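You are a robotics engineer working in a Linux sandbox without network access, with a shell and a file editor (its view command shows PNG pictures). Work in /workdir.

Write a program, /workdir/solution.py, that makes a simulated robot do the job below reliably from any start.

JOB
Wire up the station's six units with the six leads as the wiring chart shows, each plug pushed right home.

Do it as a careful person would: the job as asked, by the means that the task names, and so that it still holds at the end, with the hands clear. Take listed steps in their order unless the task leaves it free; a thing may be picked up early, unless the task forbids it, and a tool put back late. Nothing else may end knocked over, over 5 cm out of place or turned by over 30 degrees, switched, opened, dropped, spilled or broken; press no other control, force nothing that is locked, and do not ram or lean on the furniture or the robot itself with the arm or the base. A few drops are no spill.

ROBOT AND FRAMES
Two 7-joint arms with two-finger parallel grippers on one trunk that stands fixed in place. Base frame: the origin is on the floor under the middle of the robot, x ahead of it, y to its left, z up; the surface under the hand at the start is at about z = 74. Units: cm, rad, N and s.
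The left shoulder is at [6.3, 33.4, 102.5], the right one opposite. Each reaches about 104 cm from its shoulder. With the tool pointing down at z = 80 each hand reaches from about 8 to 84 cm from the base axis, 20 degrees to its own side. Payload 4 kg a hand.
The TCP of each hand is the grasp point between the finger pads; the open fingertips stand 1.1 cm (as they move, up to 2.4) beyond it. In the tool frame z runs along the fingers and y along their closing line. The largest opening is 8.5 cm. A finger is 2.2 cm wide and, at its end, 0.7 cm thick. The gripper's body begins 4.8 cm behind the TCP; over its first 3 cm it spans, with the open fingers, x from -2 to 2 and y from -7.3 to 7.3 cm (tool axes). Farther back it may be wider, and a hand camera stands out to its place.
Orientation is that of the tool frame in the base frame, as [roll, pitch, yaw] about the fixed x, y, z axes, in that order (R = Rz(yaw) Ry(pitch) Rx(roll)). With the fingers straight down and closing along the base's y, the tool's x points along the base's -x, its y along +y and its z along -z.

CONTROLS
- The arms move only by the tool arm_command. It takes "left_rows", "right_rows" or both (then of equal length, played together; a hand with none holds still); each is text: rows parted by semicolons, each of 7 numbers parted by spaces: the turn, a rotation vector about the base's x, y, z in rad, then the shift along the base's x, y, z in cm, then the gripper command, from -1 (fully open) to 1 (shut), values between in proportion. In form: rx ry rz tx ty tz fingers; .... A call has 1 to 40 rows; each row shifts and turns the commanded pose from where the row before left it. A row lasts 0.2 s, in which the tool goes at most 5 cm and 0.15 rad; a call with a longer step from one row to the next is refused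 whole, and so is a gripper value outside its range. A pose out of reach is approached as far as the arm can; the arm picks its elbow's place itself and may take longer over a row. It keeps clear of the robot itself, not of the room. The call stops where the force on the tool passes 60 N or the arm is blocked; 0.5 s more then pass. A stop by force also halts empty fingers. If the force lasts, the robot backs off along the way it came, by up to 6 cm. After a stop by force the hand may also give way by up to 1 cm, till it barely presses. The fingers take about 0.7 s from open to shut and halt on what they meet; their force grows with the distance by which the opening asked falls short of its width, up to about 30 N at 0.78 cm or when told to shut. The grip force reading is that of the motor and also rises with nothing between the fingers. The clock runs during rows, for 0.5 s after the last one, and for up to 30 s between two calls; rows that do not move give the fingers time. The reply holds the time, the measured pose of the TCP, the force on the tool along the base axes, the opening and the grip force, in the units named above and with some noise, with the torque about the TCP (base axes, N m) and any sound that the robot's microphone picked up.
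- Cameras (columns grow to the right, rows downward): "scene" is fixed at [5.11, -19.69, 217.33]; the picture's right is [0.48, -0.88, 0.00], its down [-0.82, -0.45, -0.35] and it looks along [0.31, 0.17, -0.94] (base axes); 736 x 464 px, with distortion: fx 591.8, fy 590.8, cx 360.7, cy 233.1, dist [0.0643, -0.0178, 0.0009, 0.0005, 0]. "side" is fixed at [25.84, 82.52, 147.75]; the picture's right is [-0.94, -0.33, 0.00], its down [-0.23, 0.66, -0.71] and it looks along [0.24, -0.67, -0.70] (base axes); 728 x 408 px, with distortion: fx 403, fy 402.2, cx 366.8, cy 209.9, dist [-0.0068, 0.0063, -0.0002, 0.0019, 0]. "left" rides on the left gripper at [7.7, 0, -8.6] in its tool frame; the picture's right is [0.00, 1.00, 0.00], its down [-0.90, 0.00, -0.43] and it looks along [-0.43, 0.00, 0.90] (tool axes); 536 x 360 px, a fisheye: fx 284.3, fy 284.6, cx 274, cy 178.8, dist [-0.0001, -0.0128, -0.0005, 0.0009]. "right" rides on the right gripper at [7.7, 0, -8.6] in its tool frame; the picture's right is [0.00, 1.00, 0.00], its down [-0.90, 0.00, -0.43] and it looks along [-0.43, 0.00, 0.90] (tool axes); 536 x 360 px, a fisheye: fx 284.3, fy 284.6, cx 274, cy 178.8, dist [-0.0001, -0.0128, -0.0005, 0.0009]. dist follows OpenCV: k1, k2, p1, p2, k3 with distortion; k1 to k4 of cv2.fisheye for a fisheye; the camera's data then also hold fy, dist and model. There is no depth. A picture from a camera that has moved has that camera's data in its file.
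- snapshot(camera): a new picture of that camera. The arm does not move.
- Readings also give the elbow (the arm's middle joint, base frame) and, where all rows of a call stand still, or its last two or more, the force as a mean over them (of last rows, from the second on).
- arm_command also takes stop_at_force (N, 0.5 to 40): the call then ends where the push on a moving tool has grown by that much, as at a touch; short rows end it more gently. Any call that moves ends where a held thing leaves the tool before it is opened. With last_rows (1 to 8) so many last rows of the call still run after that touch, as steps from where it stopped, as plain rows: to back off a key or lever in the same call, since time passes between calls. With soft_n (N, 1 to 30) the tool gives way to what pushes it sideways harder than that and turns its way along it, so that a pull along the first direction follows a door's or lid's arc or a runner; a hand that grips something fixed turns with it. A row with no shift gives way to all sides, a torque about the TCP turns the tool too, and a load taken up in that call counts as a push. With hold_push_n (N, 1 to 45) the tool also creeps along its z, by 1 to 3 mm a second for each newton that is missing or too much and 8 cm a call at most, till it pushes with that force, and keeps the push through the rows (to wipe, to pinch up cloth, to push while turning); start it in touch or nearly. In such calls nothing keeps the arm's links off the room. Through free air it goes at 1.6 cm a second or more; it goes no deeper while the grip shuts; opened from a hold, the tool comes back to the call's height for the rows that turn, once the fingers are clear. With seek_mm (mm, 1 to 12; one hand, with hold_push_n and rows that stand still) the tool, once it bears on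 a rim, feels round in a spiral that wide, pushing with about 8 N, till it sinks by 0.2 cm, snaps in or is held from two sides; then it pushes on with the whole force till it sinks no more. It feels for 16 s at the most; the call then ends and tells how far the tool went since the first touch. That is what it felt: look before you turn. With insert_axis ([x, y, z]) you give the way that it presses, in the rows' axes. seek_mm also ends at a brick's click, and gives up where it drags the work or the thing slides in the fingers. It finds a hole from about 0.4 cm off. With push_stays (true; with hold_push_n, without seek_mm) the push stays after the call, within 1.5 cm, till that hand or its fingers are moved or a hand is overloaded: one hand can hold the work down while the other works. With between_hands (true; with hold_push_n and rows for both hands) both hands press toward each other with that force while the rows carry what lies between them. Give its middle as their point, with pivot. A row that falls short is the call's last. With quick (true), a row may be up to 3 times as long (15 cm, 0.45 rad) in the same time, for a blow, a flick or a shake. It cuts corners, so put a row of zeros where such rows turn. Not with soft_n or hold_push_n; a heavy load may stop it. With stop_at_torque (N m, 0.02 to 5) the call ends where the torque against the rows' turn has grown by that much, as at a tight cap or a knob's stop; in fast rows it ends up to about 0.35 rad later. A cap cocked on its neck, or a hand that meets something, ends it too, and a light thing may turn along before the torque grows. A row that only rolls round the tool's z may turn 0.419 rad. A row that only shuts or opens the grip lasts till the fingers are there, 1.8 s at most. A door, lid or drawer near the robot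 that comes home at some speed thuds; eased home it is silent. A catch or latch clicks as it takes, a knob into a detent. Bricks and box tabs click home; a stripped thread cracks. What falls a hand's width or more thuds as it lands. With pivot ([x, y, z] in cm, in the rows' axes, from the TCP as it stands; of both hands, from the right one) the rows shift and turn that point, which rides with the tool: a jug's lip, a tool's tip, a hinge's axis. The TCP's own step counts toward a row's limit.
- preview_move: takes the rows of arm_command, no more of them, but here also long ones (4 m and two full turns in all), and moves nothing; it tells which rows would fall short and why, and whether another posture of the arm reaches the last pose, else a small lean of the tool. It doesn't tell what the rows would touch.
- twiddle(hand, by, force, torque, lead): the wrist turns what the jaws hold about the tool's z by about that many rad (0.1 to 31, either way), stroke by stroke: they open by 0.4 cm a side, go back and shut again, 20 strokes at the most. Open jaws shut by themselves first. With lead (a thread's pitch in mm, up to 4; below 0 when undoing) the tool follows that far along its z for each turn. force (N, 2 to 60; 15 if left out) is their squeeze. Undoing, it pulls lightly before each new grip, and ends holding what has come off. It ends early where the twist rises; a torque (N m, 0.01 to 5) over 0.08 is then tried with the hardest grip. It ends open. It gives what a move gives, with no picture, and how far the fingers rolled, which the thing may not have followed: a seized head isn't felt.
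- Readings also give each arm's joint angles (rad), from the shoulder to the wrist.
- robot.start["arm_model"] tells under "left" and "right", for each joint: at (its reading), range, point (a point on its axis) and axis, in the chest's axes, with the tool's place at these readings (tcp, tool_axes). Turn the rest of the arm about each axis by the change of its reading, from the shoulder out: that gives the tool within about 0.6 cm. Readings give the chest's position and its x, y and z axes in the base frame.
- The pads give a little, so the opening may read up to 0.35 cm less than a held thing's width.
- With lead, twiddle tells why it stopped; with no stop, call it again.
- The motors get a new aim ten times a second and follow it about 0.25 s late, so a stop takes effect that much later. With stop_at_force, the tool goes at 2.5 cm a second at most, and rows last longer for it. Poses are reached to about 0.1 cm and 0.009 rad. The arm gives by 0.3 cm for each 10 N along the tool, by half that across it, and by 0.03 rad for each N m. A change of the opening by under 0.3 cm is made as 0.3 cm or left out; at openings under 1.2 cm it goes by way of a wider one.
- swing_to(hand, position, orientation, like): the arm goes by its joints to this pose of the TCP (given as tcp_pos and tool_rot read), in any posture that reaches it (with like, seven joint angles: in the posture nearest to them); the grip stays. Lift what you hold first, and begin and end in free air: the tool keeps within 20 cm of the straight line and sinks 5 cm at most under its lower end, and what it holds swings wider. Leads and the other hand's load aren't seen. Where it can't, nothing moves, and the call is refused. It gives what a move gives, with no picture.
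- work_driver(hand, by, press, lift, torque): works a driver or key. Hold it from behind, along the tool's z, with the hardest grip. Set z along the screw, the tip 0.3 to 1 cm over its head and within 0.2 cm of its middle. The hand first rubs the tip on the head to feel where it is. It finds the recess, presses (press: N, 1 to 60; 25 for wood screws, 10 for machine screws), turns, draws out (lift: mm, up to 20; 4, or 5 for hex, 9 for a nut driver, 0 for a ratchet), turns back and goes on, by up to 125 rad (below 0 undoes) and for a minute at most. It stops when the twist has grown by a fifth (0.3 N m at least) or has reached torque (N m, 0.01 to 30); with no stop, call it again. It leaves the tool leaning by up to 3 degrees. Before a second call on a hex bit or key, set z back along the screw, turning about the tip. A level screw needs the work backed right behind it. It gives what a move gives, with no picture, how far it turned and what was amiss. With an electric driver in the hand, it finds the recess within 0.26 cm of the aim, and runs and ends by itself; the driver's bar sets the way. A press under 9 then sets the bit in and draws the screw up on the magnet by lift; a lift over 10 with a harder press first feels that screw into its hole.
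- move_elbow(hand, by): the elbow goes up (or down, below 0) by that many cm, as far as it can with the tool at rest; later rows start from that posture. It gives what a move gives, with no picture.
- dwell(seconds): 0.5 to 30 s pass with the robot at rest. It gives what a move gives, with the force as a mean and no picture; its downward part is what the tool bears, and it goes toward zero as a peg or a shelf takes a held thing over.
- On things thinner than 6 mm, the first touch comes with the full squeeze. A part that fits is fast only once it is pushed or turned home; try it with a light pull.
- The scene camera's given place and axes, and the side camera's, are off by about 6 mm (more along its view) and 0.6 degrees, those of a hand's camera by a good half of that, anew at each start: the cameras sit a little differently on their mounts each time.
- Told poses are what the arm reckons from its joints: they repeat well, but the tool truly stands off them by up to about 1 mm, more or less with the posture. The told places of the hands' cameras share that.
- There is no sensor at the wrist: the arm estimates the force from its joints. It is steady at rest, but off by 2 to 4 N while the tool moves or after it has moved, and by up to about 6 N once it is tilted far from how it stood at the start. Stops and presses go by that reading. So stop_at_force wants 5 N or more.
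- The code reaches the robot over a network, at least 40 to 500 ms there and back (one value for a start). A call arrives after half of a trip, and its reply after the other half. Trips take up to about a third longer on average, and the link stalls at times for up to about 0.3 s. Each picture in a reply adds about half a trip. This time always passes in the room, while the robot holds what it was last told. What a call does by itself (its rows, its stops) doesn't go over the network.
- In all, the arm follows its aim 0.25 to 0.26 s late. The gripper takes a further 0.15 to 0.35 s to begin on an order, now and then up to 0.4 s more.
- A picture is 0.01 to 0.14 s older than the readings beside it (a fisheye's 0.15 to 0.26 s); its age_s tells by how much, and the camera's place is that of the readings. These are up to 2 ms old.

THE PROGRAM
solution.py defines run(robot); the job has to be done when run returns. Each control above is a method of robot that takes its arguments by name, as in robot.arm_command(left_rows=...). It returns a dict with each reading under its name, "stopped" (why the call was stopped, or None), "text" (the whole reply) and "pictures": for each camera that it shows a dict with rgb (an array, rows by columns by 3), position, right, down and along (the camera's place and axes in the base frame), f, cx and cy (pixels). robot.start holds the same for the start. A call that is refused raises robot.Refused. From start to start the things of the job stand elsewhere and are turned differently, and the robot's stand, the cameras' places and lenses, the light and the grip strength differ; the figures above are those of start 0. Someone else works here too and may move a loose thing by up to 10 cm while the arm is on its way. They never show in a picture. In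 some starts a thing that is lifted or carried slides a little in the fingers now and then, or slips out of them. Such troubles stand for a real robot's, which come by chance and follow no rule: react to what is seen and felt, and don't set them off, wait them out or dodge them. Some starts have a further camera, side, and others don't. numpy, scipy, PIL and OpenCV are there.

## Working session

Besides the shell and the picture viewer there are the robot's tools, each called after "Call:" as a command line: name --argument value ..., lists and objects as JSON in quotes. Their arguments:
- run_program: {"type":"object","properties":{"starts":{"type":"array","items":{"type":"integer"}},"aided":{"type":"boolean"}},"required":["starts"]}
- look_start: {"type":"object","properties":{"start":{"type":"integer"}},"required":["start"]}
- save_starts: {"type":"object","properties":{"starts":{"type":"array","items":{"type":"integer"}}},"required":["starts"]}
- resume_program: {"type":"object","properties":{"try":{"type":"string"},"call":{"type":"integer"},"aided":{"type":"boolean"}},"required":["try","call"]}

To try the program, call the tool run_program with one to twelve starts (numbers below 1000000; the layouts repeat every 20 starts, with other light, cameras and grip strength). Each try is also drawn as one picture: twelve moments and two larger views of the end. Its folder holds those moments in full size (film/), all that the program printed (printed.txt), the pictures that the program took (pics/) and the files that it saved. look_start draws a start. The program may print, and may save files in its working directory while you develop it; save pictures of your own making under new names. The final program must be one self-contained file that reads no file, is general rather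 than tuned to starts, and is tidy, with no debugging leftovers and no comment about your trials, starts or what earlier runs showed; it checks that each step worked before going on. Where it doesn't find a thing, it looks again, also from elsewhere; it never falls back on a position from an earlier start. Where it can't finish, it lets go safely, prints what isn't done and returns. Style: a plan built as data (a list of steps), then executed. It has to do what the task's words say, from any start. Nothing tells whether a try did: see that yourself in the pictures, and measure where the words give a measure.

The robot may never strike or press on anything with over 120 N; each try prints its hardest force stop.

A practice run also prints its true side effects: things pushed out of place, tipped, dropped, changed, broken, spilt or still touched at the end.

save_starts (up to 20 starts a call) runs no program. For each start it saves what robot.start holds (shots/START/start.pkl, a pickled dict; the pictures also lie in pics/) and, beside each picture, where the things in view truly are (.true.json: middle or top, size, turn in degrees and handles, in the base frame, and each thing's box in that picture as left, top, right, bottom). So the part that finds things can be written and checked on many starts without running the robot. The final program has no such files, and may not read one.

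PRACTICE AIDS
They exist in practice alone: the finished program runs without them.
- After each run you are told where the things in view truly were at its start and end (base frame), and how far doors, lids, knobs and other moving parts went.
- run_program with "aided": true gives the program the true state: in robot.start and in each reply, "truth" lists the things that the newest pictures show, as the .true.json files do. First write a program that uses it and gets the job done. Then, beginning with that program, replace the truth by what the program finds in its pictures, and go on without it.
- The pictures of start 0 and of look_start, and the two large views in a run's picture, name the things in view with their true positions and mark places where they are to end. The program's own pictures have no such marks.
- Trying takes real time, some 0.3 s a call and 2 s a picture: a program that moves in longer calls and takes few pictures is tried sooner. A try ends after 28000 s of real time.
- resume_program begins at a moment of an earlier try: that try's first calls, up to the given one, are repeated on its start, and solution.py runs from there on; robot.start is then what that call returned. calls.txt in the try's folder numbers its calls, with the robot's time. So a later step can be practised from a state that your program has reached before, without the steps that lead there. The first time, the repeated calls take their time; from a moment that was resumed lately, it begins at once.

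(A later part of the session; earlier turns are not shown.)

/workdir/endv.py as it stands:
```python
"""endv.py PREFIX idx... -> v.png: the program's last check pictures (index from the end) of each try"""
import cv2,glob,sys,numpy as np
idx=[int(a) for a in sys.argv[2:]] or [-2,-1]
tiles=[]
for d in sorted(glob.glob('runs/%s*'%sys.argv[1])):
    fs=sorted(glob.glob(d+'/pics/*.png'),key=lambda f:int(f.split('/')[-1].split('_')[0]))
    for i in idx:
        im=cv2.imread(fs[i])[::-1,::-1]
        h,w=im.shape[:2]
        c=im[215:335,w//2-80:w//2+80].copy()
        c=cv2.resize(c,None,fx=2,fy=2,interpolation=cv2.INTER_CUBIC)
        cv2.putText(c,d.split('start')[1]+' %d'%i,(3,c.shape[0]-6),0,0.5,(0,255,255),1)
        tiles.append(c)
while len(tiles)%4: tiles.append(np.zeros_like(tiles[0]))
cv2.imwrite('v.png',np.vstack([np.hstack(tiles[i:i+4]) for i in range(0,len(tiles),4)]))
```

View /workdir/v.png

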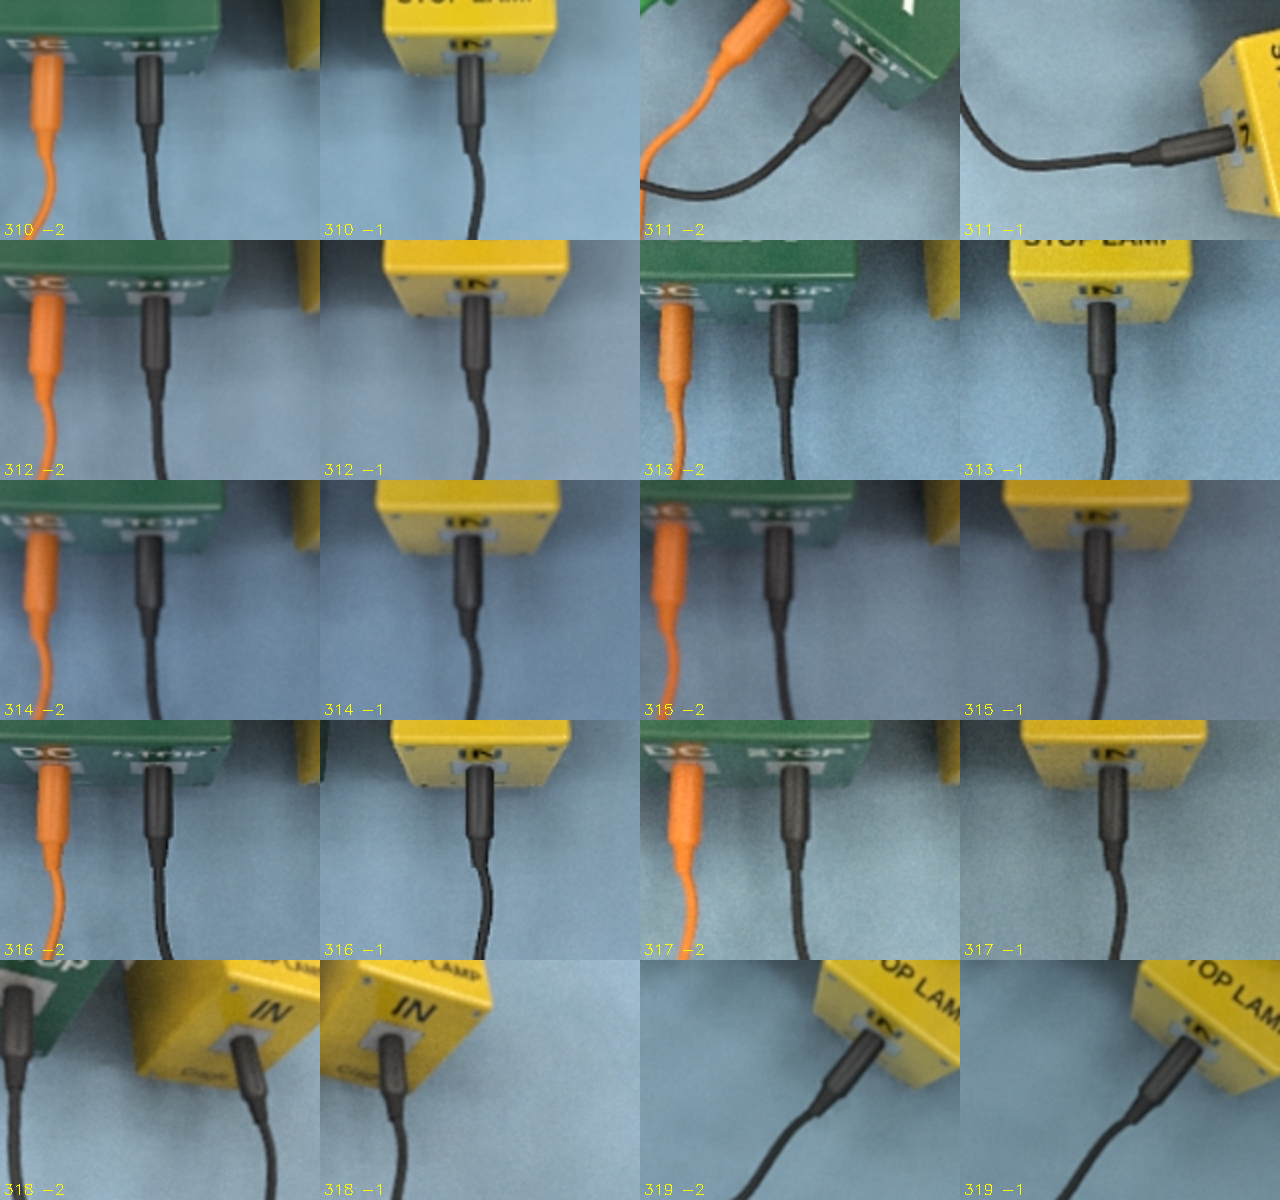

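View /workdir/runs/060_start310/film.png

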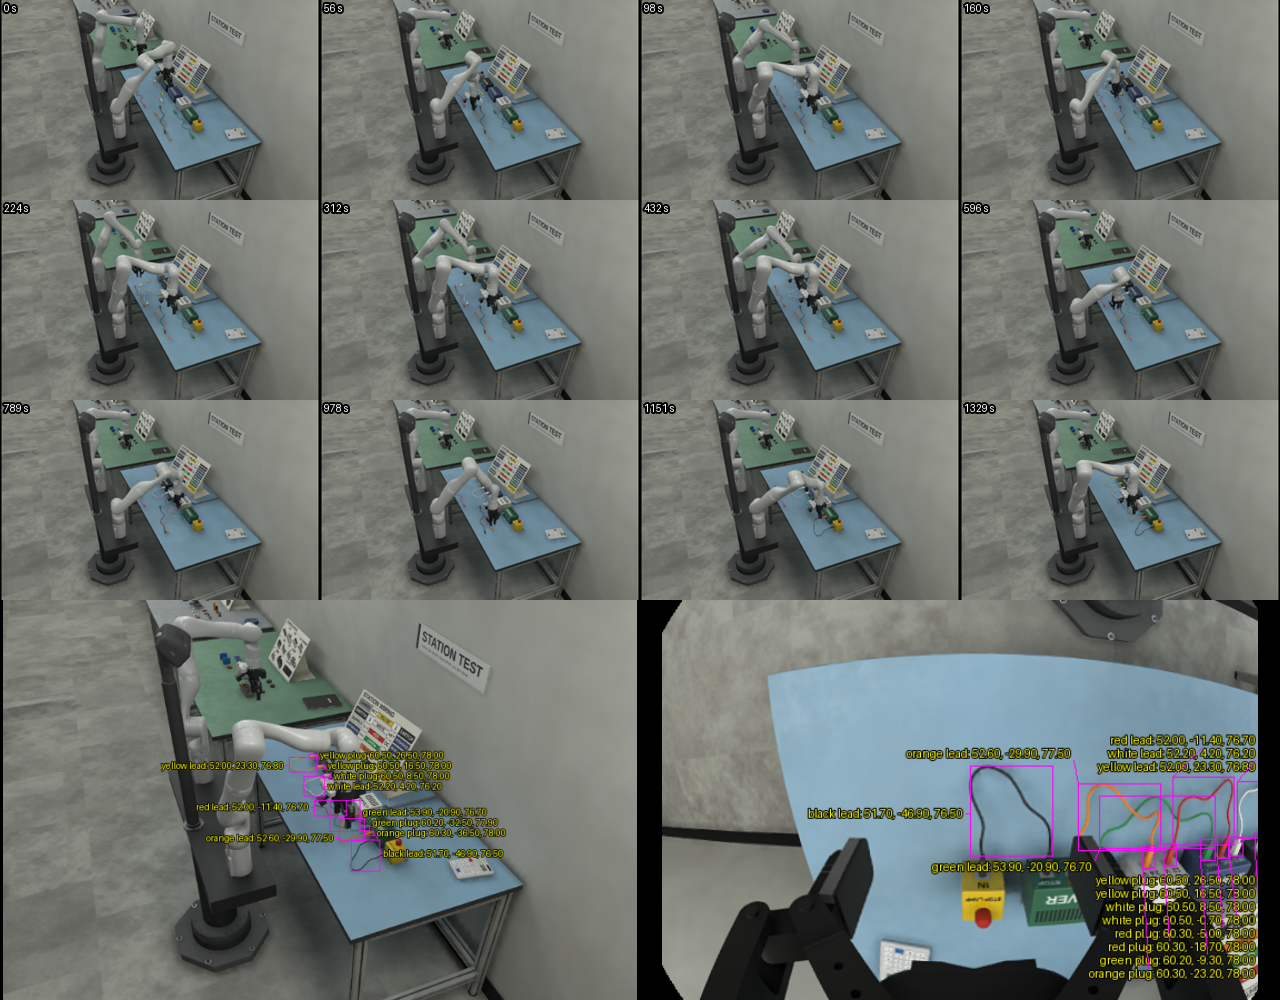

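```bash
cd /workdir && cp -r src old/src_061 && cp solution.py old/final_061.py; python3 endv.py 060_start319 -4 -3 -2 -1
```

```text
(no output)
```

View /workdir/v.png

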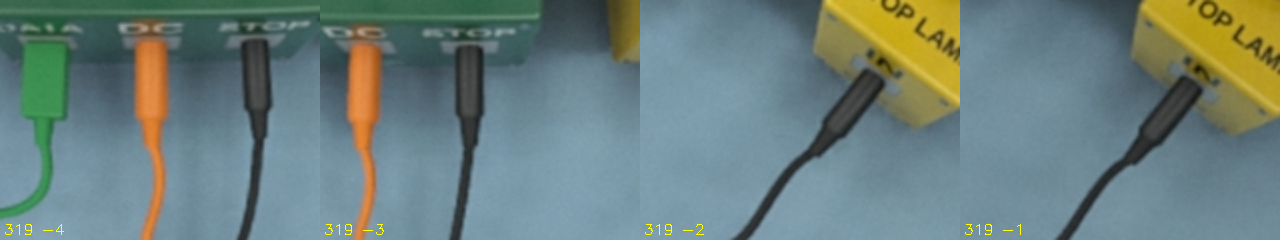

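Call:
run_program --starts '[318,1065]'

```text
start 318: the program ran to its end; ended at 1074 s after 524 calls; force stops 0; side effects: none; picture: runs/061_start318/film.png
truly, at the start (base frame, cm): yellow lead middle [57.0, 15.0, 74.3]; yellow plug middle [58.9, 31.2, 74.7], turned -7.0 degrees; yellow plug middle [55.1, -1.1, 74.7], turned 173.0 degrees; white lead middle [60.7, 32.9, 74.3]; white plug middle [59.6, 49.1, 74.7], turned 5.0 degrees; white plug middle [62.2, 16.7, 74.7], turned -175.0 degrees; red lead middle [40.9, 12.8, 74.2]; red plug middle [41.8, 28.7, 74.6], turned -2.0 degrees; red plug middle [40.5, -3.3, 74.6], turned 178.0 degrees; green lead middle [59.2, -10.5, 74.2]; green plug middle [62.5, 5.0, 74.5], turned -12.0 degrees; green plug middle [55.8, -26.1, 74.5], turned 168.0 degrees; orange lead middle [58.1, -28.2, 74.2]; orange plug middle [62.7, -12.9, 74.6], turned -16.0 degrees; orange plug middle [53.6, -43.6, 74.6], turned 163.0 degrees; black lead middle [45.2, -27.0, 74.2]
truly, at the end (base frame, cm): yellow lead middle [56.9, 32.8, 76.5]; yellow plug middle [65.5, 36.5, 78.0], turned -90.0 degrees; yellow plug middle [65.5, 26.5, 78.0], turned -90.0 degrees; white lead middle [57.3, 14.6, 76.3]; white plug middle [65.5, 18.5, 78.0], turned -90.0 degrees; white plug middle [65.5, 9.3, 78.0], turned -90.0 degrees; red lead middle [57.0, -1.4, 76.6]; red plug middle [65.3, 5.0, 78.0], turned -91.0 degrees; red plug middle [65.3, -8.7, 78.0], turned -90.0 degrees; green lead middle [58.8, -10.9, 76.9]; green plug middle [65.2, 0.7, 78.0], turned -89.0 degrees; green plug middle [65.3, -22.5, 78.0], turned -91.0 degrees; orange lead middle [57.3, -18.3, 77.2]; orange plug middle [65.3, -13.3, 78.0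], turned 90.0 degrees; orange plug middle [65.3, -26.5, 78.0], turned 91.0 degrees; black lead middle [56.7, -37.0, 76.6]
Setback with the orange lead: the plug does not go in.
All twelve plugs are in.

start 1065: the program ran to its end; ended at 1539 s after 663 calls; force stops 0; side effects: none; picture: runs/061_start1065/film.png
truly, at the start (base frame, cm): yellow lead middle [44.3, 1.4, 74.3]; yellow plug middle [48.0, 17.3, 74.7], turned -13.0 degrees; yellow plug middle [40.5, -14.4, 74.7], turned 167.0 degrees; white lead middle [34.8, 13.8, 74.3]; white plug middle [32.3, 29.9, 74.7], turned 10.0 degrees; white plug middle [37.7, -2.2, 74.7], turned -170.0 degrees; red lead middle [40.2, 21.0, 74.2]; red plug middle [39.7, 36.9, 74.6], turned 2.0 degrees; red plug middle [41.1, 4.9, 74.6], turned -177.0 degrees; green lead middle [51.6, -32.5, 74.2]; green plug middle [53.7, -16.7, 74.5], turned -8.0 degrees; green plug middle [49.4, -48.3, 74.5], turned 172.0 degrees; orange lead middle [44.2, -32.8, 74.2]; orange plug middle [49.4, -17.7, 74.6], turned -19.0 degrees; orange plug middle [39.1, -47.9, 74.6], turned 161.0 degrees; black lead middle [30.9, -31.2, 74.2]
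truly, at the end (base frame, cm): yellow lead middle [46.9, 22.8, 76.6]; yellow plug middle [55.5, 26.5, 78.0], turned -90.0 degrees; yellow plug middle [55.5, 16.5, 78.0], turned -90.0 degrees; white lead middle [47.0, 4.6, 76.7]; white plug middle [55.5, 8.5, 78.0], turned -90.0 degrees; white plug middle [55.5, -0.7, 78.0], turned -90.0 degrees; red lead middle [47.0, -11.4, 76.8]; red plug middle [55.3, -5.0, 78.0], turned -90.0 degrees; red plug middle [55.3, -18.7, 78.0], turned -90.0 degrees; green lead middle [48.8, -20.8, 76.9]; green plug middle [55.2, -9.3, 78.0], turned -90.0 degrees; green plug middle [55.3, -32.5, 78.0], turned -90.0 degrees; orange lead middle [47.1, -31.2, 76.8]; orange plug middle [55.3, -23.3, 78.0], turned -90.0 degrees; orange plug middle [55.3, -36.5, 78.0], turned -90.0 degrees; black lead middle [46.7, -46.9, 76.7]
Setback with the yellow lead: the fingers hold something else than the plug's body.
All twelve plugs are in.
```

Call:
run_program --starts '[320,321,322,323,324,325,326,327,328,329]'

```text
start 320: the program ran to its end; ended at 1111 s after 605 calls; force stops 0; side effects: none; picture: runs/062_start320/film.png
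truly, at the start (base frame, cm): yellow lead middle [51.6, 29.4, 74.5]; yellow plug middle [55.3, 45.3, 74.7], turned -8.0 degrees; yellow plug middle [50.6, 13.1, 74.7], turned 172.0 degrees; white lead middle [48.4, 14.3, 74.3]; white plug middle [47.9, 30.5, 74.8], turned 6.0 degrees; white plug middle [51.9, -1.7, 74.7], turned -173.0 degrees; red lead middle [44.7, 35.8, 74.2]; red plug middle [38.6, 50.4, 74.6], turned 23.0 degrees; red plug middle [51.2, 21.1, 74.6], turned -157.0 degrees; green lead middle [46.8, -26.3, 74.2]; green plug middle [44.0, -10.6, 74.5], turned 10.0 degrees; green plug middle [49.5, -42.0, 74.5], turned -170.0 degrees; orange lead middle [40.0, -19.8, 74.2]; orange plug middle [38.4, -4.0, 74.6], turned 6.0 degrees; orange plug middle [41.6, -35.7, 74.6], turned -174.0 degrees; black lead middle [39.3, -17.7, 74.3]
truly, at the end (base frame, cm): yellow lead middle [46.8, 32.2, 77.0]; yellow plug middle [55.5, 36.5, 78.0], turned -90.0 degrees; yellow plug middle [55.5, 26.5, 78.0], turned -90.0 degrees; white lead middle [47.1, 14.7, 76.7]; white plug middle [55.5, 18.5, 78.0], turned -90.0 degrees; white plug middle [55.5, 9.3, 78.0], turned -90.0 degrees; red lead middle [46.8, -2.4, 77.5]; red plug middle [55.3, 5.0, 78.0], turned 90.0 degrees; red plug middle [55.3, -8.7, 78.0], turned 91.0 degrees; green lead middle [48.7, -10.9, 76.8]; green plug middle [55.2, 0.7, 78.0], turned -89.0 degrees; green plug middle [55.2, -22.5, 78.0], turned -91.0 degrees; orange lead middle [47.1, -21.4, 76.9]; orange plug middle [55.3, -13.3, 78.0], turned -89.0 degrees; orange plug middle [55.3, -26.5, 78.0], turned -90.0 degrees; black lead middle [46.7, -34.5, 76.6]
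All twelve plugs are in.

start 321: the program ran to its end; ended at 898 s after 448 calls; force stops 0; side effects: none; picture: runs/062_start321/film.png
truly, at the start (base frame, cm): yellow lead middle [65.2, 19.2, 74.3]; yellow plug middle [67.7, 35.2, 74.7], turned -6.0 degrees; yellow plug middle [64.5, 2.9, 74.7], turned 174.0 degrees; white lead middle [47.2, 6.2, 74.3]; white plug middle [47.8, 22.4, 74.7], turned -4.0 degrees; white plug middle [45.7, -10.0, 74.7], turned 176.0 degrees; red lead middle [43.9, 16.8, 74.2]; red plug middle [43.0, 32.6, 74.6], turned 4.0 degrees; red plug middle [45.2, 0.7, 74.6], turned -176.0 degrees; green lead middle [59.9, -29.9, 74.2]; green plug middle [61.6, -14.1, 74.5], turned -7.0 degrees; green plug middle [58.0, -45.8, 74.5], turned 173.0 degrees; orange lead middle [45.8, -20.3, 74.2]; orange plug middle [40.9, -5.3, 74.6], turned 18.0 degrees; orange plug middle [50.7, -35.4, 74.6], turned -164.0 degrees; black lead middle [45.0, -34.2, 74.4]
truly, at the end (base frame, cm): yellow lead middle [57.0, 22.9, 76.6]; yellow plug middle [65.5, 26.5, 78.0], turned -90.0 degrees; yellow plug middle [65.5, 16.5, 78.0], turned -90.0 degrees; white lead middle [56.9, 5.0, 76.8]; white plug middle [65.5, 8.5, 78.0], turned -90.0 degrees; white plug middle [65.5, -0.7, 78.0], turned -90.0 degrees; red lead middle [57.0, -11.5, 76.8]; red plug middle [65.3, -5.0, 78.0], turned -90.0 degrees; red plug middle [65.3, -18.7, 78.0], turned -90.0 degrees; green lead middle [58.8, -20.9, 76.9]; green plug middle [65.2, -9.3, 78.0], turned -90.0 degrees; green plug middle [65.2, -32.5, 78.0], turned -91.0 degrees; orange lead middle [57.0, -31.3, 76.6]; orange plug middle [65.3, -23.3, 78.0], turned -90.0 degrees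; orange plug middle [65.3, -36.5, 78.0], turned -90.0 degrees; black lead middle [56.9, -47.1, 76.4]
All twelve plugs are in.

start 322: the program ran to its end; ended at 749 s after 474 calls; force stops 0; side effects: none; picture: runs/062_start322/film.png
truly, at the start (base frame, cm): yellow lead middle [45.4, 15.8, 74.4]; yellow plug middle [45.2, 31.5, 74.8], turned -5.0 degrees; yellow plug middle [46.4, 0.0, 74.7], turned -177.0 degrees; white lead middle [42.0, 23.8, 74.4]; white plug middle [41.1, 39.9, 74.7], turned 5.0 degrees; white plug middle [43.6, 7.7, 74.7], turned -173.0 degrees; red lead middle [33.7, 18.5, 74.2]; red plug middle [35.0, 34.3, 74.6], turned -4.0 degrees; red plug middle [32.8, 2.4, 74.6], turned 176.0 degrees; green lead middle [47.9, -19.1, 74.2]; green plug middle [51.7, -3.6, 74.5], turned -14.0 degrees; green plug middle [44.0, -34.6, 74.5], turned 166.0 degrees; orange lead middle [37.1, -17.8, 74.2]; orange plug middle [39.6, -2.0, 74.6], turned -9.0 degrees; orange plug middle [34.6, -33.6, 74.6], turned 171.0 degrees; black lead middle [39.5, -30.0, 74.3]
truly, at the end (base frame, cm): yellow lead middle [46.9, 30.7, 76.2]; yellow plug middle [55.5, 36.5, 78.0], turned -89.0 degrees; yellow plug middle [55.5, 26.5, 78.0], turned -89.0 degrees; white lead middle [47.0, 14.6, 76.7]; white plug middle [55.5, 18.5, 78.0], turned -90.0 degrees; white plug middle [55.5, 9.3, 78.0], turned -90.0 degrees; red lead middle [47.0, -1.4, 76.7]; red plug middle [55.3, 5.0, 78.0], turned -90.0 degrees; red plug middle [55.3, -8.7, 78.0], turned -90.0 degrees; green lead middle [48.8, -10.8, 76.8]; green plug middle [55.2, 0.7, 78.0], turned -90.0 degrees; green plug middle [55.3, -22.5, 78.0], turned -91.0 degrees; orange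 lead middle [48.2, -22.7, 76.3]; orange plug middle [55.3, -13.3, 78.0], turned -90.0 degrees; orange plug middle [55.3, -26.5, 78.0], turned -90.0 degrees; black lead middle [46.9, -34.7, 76.8]
All twelve plugs are in.

start 323: the program ran to its end; ended at 740 s after 433 calls; force stops 0; side effects: none; picture: runs/062_start323/film.png
truly, at the start (base frame, cm): yellow lead middle [64.6, 22.4, 74.3]; yellow plug middle [68.7, 38.1, 74.7], turned -15.0 degrees; yellow plug middle [60.5, 6.7, 74.7], turned 165.0 degrees; white lead middle [49.8, 16.6, 74.3]; white plug middle [53.7, 32.4, 74.7], turned -13.0 degrees; white plug middle [46.2, 0.7, 74.7], turned 167.0 degrees; red lead middle [47.8, 27.0, 74.2]; red plug middle [50.4, 42.7, 74.6], turned -9.0 degrees; red plug middle [45.6, 11.1, 74.6], turned 171.0 degrees; green lead middle [62.2, -22.1, 74.2]; green plug middle [59.8, -6.4, 74.5], turned 9.0 degrees; green plug middle [64.6, -37.9, 74.5], turned -171.0 degrees; orange lead middle [66.2, -33.6, 74.5]; orange plug middle [68.7, -17.6, 74.6], turned -5.0 degrees; orange plug middle [65.6, -49.4, 74.6], turned 175.0 degrees; black lead middle [48.9, -23.0, 74.2]
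truly, at the end (base frame, cm): yellow lead middle [61.9, 32.9, 76.6]; yellow plug middle [70.5, 36.5, 78.0], turned -90.0 degrees; yellow plug middle [70.5, 26.5, 78.0], turned -90.0 degrees; white lead middle [62.0, 14.6, 76.4]; white plug middle [70.5, 18.5, 78.0], turned -90.0 degrees; white plug middle [70.5, 9.3, 77.9], turned -90.0 degrees; red lead middle [62.0, -1.4, 76.6]; red plug middle [70.3, 5.0, 78.0], turned -90.0 degrees; red plug middle [70.3, -8.7, 78.0], turned -90.0 degrees; green lead middle [63.8, -10.9, 76.9]; green plug middle [70.2, 0.6, 78.0], turned -88.0 degrees; green plug middle [70.3, -22.5, 78.0], turned -90.0 degrees; orange lead middle [62.0, -21.2, 76.6]; orange plug middle [70.3, -13.3, 78.0], turned -89.0 degrees; orange plug middle [70.3, -26.5, 78.0], turned -90.0 degrees; black lead middle [61.7, -37.0, 76.5]
All twelve plugs are in.

start 324: the program ran to its end; ended at 899 s after 527 calls; force stops 0; side effects: none; picture: runs/062_start324/film.png
truly, at the start (base frame, cm): yellow lead middle [48.6, 4.1, 74.3]; yellow plug middle [49.6, 20.4, 74.7], turned -4.0 degrees; yellow plug middle [47.5, -12.1, 74.7], turned 176.0 degrees; white lead middle [38.3, 2.8, 74.3]; white plug middle [35.7, 18.6, 74.7], turned 9.0 degrees; white plug middle [40.3, -13.2, 74.7], turned -176.0 degrees; red lead middle [37.0, -4.6, 74.5]; red plug middle [34.1, 10.8, 74.6], turned -164.0 degrees; red plug middle [37.1, -20.6, 74.6], turned -1.0 degrees; green lead middle [47.5, -34.8, 74.2]; green plug middle [46.2, -18.9, 74.5], turned 4.0 degrees; green plug middle [48.6, -50.7, 74.5], turned -176.0 degrees; orange lead middle [36.3, -26.8, 74.7]; orange plug middle [33.0, -11.4, 74.6], turned 19.0 degrees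; orange plug middle [38.1, -42.8, 74.6], turned -174.0 degrees; black lead middle [44.6, -47.4, 74.2]
truly, at the end (base frame, cm): yellow lead middle [46.9, 17.8, 76.5]; yellow plug middle [55.5, 21.5, 78.0], turned -90.0 degrees; yellow plug middle [55.5, 11.5, 78.0], turned -90.0 degrees; white lead middle [47.0, -0.4, 76.7]; white plug middle [55.5, 3.5, 78.0], turned -90.0 degrees; white plug middle [55.5, -5.7, 78.0], turned -90.0 degrees; red lead middle [47.6, -15.0, 78.5]; red plug middle [55.3, -10.0, 78.0], turned 91.0 degrees; red plug middle [55.3, -23.7, 78.0], turned 90.0 degrees; green lead middle [49.0, -25.8, 76.9]; green plug middle [55.3, -14.3, 78.0], turned -90.0 degrees; green plug middle [55.3, -37.5, 78.0], turned -90.0 degrees; orange lead middle [47.0, -36.1, 77.1]; orange plug middle [55.3, -28.3, 78.0], turned -90.0 degrees; orange plug middle [55.3, -41.5, 78.0], turned -90.0 degrees; black lead middle [46.7, -52.0, 76.6]
Setback with the green lead: the plug does not go in.
Setback with the red lead: the plug does not go in.
All twelve plugs are in.

start 325: the program ran to its end; ended at 766 s after 463 calls; force stops 0; side effects: none; picture: runs/062_start325/film.png
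truly, at the start (base frame, cm): yellow lead middle [44.3, 1.4, 74.3]; yellow plug middle [48.0, 17.2, 74.7], turned -13.0 degrees; yellow plug middle [40.5, -14.4, 74.7], turned 167.0 degrees; white lead middle [34.8, 13.8, 74.3]; white plug middle [32.3, 29.9, 74.7], turned 10.0 degrees; white plug middle [37.7, -2.2, 74.7], turned -170.0 degrees; red lead middle [40.2, 21.0, 74.2]; red plug middle [39.7, 36.8, 74.6], turned 2.0 degrees; red plug middle [41.1, 4.9, 74.6], turned -178.0 degrees; green lead middle [51.6, -32.5, 74.2]; green plug middle [53.7, -16.8, 74.5], turned -8.0 degrees; green plug middle [49.4, -48.4, 74.5], turned 172.0 degrees; orange lead middle [44.2, -32.8, 74.2]; orange plug middle [49.4, -17.7, 74.6], turned -19.0 degrees; orange plug middle [39.1, -47.9, 74.6], turned 161.0 degrees; black lead middle [30.9, -31.2, 74.2]
truly, at the end (base frame, cm): yellow lead middle [46.9, 22.8, 76.6]; yellow plug middle [55.5, 26.5, 78.0], turned -90.0 degrees; yellow plug middle [55.5, 16.5, 78.0], turned -90.0 degrees; white lead middle [47.0, 4.6, 76.7]; white plug middle [55.5, 8.5, 78.0], turned -90.0 degrees; white plug middle [55.5, -0.7, 78.0], turned -90.0 degrees; red lead middle [47.0, -11.5, 76.7]; red plug middle [55.3, -5.0, 78.0], turned -90.0 degrees; red plug middle [55.3, -18.7, 78.0], turned -90.0 degrees; green lead middle [48.8, -20.8, 76.9]; green plug middle [55.2, -9.3, 78.0], turned -90.0 degrees; green plug middle [55.2, -32.5, 78.0], turned -90.0 degrees; orange lead middle [47.1, -31.2, 76.7]; orange plug middle [55.3, -23.3, 78.0], turned -90.0 degrees; orange plug middle [55.3, -36.5, 78.0], turned -90.0 degrees; black lead middle [46.7, -47.0, 76.6]
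Setback with the yellow lead: the fingers hold something else than the plug's body.
All twelve plugs are in.

start 326: the program ran to its end; ended at 705 s after 419 calls; force stops 0; side effects: none; picture: runs/062_start326/film.png
truly, at the start (base frame, cm): yellow lead middle [47.1, 3.5, 74.3]; yellow plug middle [45.5, 19.8, 74.7], turned 5.0 degrees; yellow plug middle [48.6, -12.6, 74.7], turned -175.0 degrees; white lead middle [33.0, 2.2, 74.3]; white plug middle [35.0, 18.4, 74.7], turned -8.0 degrees; white plug middle [30.3, -13.8, 74.7], turned 172.0 degrees; red lead middle [30.2, 12.9, 74.2]; red plug middle [30.3, 28.8, 74.6], turned 0.0 degrees; red plug middle [30.4, -3.2, 74.6], turned -180.0 degrees; green lead middle [44.5, -48.1, 74.2]; green plug middle [41.8, -32.4, 74.5], turned 10.0 degrees; green plug middle [47.2, -63.9, 74.5], turned -170.0 degrees; orange lead middle [38.0, -36.8, 74.2]; orange plug middle [45.4, -22.5, 74.6], turned -22.0 degrees; orange plug middle [33.4, -52.1, 74.6], turned 158.0 degrees; black lead middle [29.2, -42.8, 74.2]
truly, at the end (base frame, cm): yellow lead middle [41.9, 12.8, 76.5]; yellow plug middle [50.5, 16.5, 78.0], turned -90.0 degrees; yellow plug middle [50.5, 6.5, 78.0], turned -90.0 degrees; white lead middle [42.0, -5.1, 76.7]; white plug middle [50.5, -1.5, 78.0], turned -90.0 degrees; white plug middle [50.5, -10.7, 78.0], turned -90.0 degrees; red lead middle [42.0, -21.4, 76.9]; red plug middle [50.3, -15.0, 78.1], turned -89.0 degrees; red plug middle [50.3, -28.7, 78.1], turned -90.0 degrees; green lead middle [43.8, -30.8, 77.1]; green plug middle [50.2, -19.3, 78.0], turned -89.0 degrees; green plug middle [50.3, -42.5, 78.0], turned -90.0 degrees; orange lead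 middle [42.0, -40.7, 76.9]; orange plug middle [50.3, -33.3, 78.0], turned -90.0 degrees; orange plug middle [50.3, -46.5, 78.0], turned -90.0 degrees; black lead middle [41.7, -57.0, 76.7]
All twelve plugs are in.

start 327: the program ran to its end; ended at 842 s after 562 calls; force stops 0; side effects: none; picture: runs/062_start327/film.png
truly, at the start (base frame, cm): yellow lead middle [50.5, 32.3, 74.4]; yellow plug middle [57.6, 46.7, 74.7], turned -20.0 degrees; yellow plug middle [46.6, 16.1, 74.7], turned 160.0 degrees; white lead middle [33.5, 21.6, 74.3]; white plug middle [36.5, 36.8, 74.7], turned 10.0 degrees; white plug middle [24.9, 8.5, 74.7], turned 146.0 degrees; red lead middle [33.9, 10.9, 74.4]; red plug middle [28.8, 26.0, 74.6], turned 17.0 degrees; red plug middle [39.5, -4.2, 74.6], turned -163.0 degrees; green lead middle [43.3, -18.9, 74.2]; green plug middle [47.2, -3.5, 74.5], turned -15.0 degrees; green plug middle [39.2, -34.4, 74.5], turned 165.0 degrees; orange lead middle [43.8, -31.2, 74.2]; orange plug middle [47.7, -15.7, 74.6], turned -14.0 degrees; orange plug middle [39.9, -46.7, 74.6], turned 166.0 degrees; black lead middle [27.9, -17.7, 74.2]
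truly, at the end (base frame, cm): yellow lead middle [42.1, 33.4, 76.3]; yellow plug middle [50.5, 36.5, 78.0], turned -90.0 degrees; yellow plug middle [50.5, 26.5, 78.0], turned -90.0 degrees; white lead middle [42.4, 13.0, 76.5]; white plug middle [50.5, 18.5, 78.0], turned -90.0 degrees; white plug middle [50.5, 9.3, 78.0], turned -89.0 degrees; red lead middle [41.5, -2.1, 77.3]; red plug middle [50.3, 5.0, 78.0], turned 90.0 degrees; red plug middle [50.3, -8.7, 78.0], turned 90.0 degrees; green lead middle [43.7, -10.9, 77.0]; green plug middle [50.2, 0.7, 78.0], turned -90.0 degrees; green plug middle [50.2, -22.5, 78.0], turned -90.0 degrees; orange lead middle [42.1, -21.2, 76.9]; orange plug middle [50.3, -13.3, 78.0], turned -90.0 degrees; orange plug middle [50.3, -26.5, 78.0], turned -90.0 degrees; black lead middle [41.7, -37.0, 76.5]
All twelve plugs are in.

start 328: the program ran to its end; ended at 941 s after 445 calls; force stops 0; side effects: none; picture: runs/062_start328/film.png
truly, at the start (base frame, cm): yellow lead middle [53.9, 26.8, 74.3]; yellow plug middle [50.5, 42.7, 74.7], turned 12.0 degrees; yellow plug middle [57.4, 10.9, 74.7], turned -168.0 degrees; white lead middle [41.7, 19.0, 74.3]; white plug middle [41.4, 35.2, 74.7], turned 2.0 degrees; white plug middle [42.3, 2.8, 74.7], turned -178.0 degrees; red lead middle [40.2, 30.6, 74.6]; red plug middle [45.7, 45.4, 74.6], turned -17.0 degrees; red plug middle [36.2, 14.9, 74.6], turned 163.0 degrees; green lead middle [55.5, -12.3, 74.2]; green plug middle [55.9, 3.6, 74.5], turned -2.0 degrees; green plug middle [54.9, -28.3, 74.5], turned 178.0 degrees; orange lead middle [44.7, -24.5, 74.2]; orange plug middle [44.1, -8.5, 74.6], turned 2.0 degrees; orange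 plug middle [45.4, -40.5, 74.6], turned -178.0 degrees; black lead middle [39.1, -17.0, 74.2]
truly, at the end (base frame, cm): yellow lead middle [51.9, 32.8, 76.4]; yellow plug middle [60.5, 36.5, 78.0], turned -90.0 degrees; yellow plug middle [60.5, 26.5, 78.0], turned -90.0 degrees; white lead middle [52.0, 14.9, 76.6]; white plug middle [60.5, 18.5, 78.0], turned -90.0 degrees; white plug middle [60.5, 9.3, 78.0], turned -89.0 degrees; red lead middle [51.9, -1.2, 76.8]; red plug middle [60.3, 5.0, 78.0], turned -90.0 degrees; red plug middle [60.3, -8.7, 78.0], turned -90.0 degrees; green lead middle [53.7, -10.9, 77.0]; green plug middle [60.2, 0.6, 78.0], turned -87.0 degrees; green plug middle [60.3, -22.5, 78.0], turned -90.0 degrees; orange lead middle [52.1, -21.2, 76.6]; orange plug middle [60.3, -13.3, 78.0], turned -90.0 degrees; orange plug middle [60.3, -26.5, 78.0], turned -90.0 degrees; black lead middle [51.7, -37.0, 76.6]
Setback with the white lead: the plug does not go in.
All twelve plugs are in.

start 329: the program ran to its end; ended at 896 s after 476 calls; force stops 0; side effects: none; picture: runs/062_start329/film.png
truly, at the start (base frame, cm): yellow lead middle [59.3, 7.6, 74.3]; yellow plug middle [60.4, 23.9, 74.7], turned -4.0 degrees; yellow plug middle [58.2, -8.6, 74.7], turned 176.0 degrees; white lead middle [48.9, 9.9, 74.3]; white plug middle [45.9, 25.8, 74.7], turned 11.0 degrees; white plug middle [52.3, -6.0, 74.7], turned -169.0 degrees; red lead middle [45.2, -2.6, 74.2]; red plug middle [45.2, 13.3, 74.6], turned 1.0 degrees; red plug middle [45.7, -18.7, 74.6], turned -179.0 degrees; green lead middle [59.6, -41.3, 74.2]; green plug middle [57.0, -25.6, 74.5], turned 9.0 degrees; green plug middle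 [62.1, -57.1, 74.5], turned -171.0 degrees; orange lead middle [50.9, -37.3, 74.2]; orange plug middle [49.1, -21.4, 74.6], turned 7.0 degrees; orange plug middle [52.8, -53.1, 74.6], turned -173.0 degrees; black lead middle [48.5, -45.0, 74.2]
truly, at the end (base frame, cm): yellow lead middle [56.9, 17.8, 76.4]; yellow plug middle [65.5, 21.5, 78.0], turned -90.0 degrees; yellow plug middle [65.5, 11.5, 78.0], turned -90.0 degrees; white lead middle [57.0, -0.3, 76.8]; white plug middle [65.5, 3.5, 78.0], turned -90.0 degrees; white plug middle [65.5, -5.7, 78.0], turned -90.0 degrees; red lead middle [57.0, -16.4, 76.6]; red plug middle [65.3, -10.0, 78.0], turned -90.0 degrees; red plug middle [65.3, -23.7, 78.0], turned -90.0 degrees; green lead middle [58.8, -25.8, 77.0]; green plug middle [65.2, -14.3, 78.0], turned -89.0 degrees; green plug middle [65.2, -37.4, 78.1], turned -91.0 degrees; orange lead middle [57.1, -36.2, 76.7]; orange plug middle [65.3, -28.3, 78.0], turned -90.0 degrees; orange plug middle [65.3, -41.5, 78.0], turned -90.0 degrees; black lead middle [56.8, -52.1, 76.5]
Setback with the orange lead: the plug slipped out of the fingers.
Setback with the orange lead: the lead caught on something.
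All twelve plugs are in.
```

```bash
cd /workdir; python3 endv.py 062 -2 -1; cat runs/062_start329/printed.txt; grep -n "stopped\|heard" runs/062_start329/calls.txt | head -5; head -c 600 runs/062_start329/calls.txt
```

```text
Setback with the orange lead: the plug slipped out of the fingers.
Setback with the orange lead: the lead caught on something.
All twelve plugs are in.
1 11.1 s swing_to
2 23.5 s swing_to
3 26.3 s arm_command
4 26.6 s snapshot
5 27.2 s snapshot
6 29.8 s arm_command
7 31.6 s arm_command
8 36.3 s arm_command
9 37.6 s arm_command
10 39.4 s arm_command
11 42.0 s arm_command
12 43.9 s arm_command
13 48.5 s arm_command
14 49.9 s arm_command
15 51.7 s arm_command
16 55.6 s arm_command
17 56.0 s snapshot
18 56.5 s snapshot
19 58.6 s arm_command
20 58.9 s snapshot
21 59.4 s snapshot
22 61.6 s arm_command
23 61.9 s snapshot
24 62.4 s snapshot
25 65.7 s arm_command
26 66.0 s snapshot
27 66.5 s snapshot
28 68.7 s arm_command
29 69.0 s snapshot
30 69.5 s 
```

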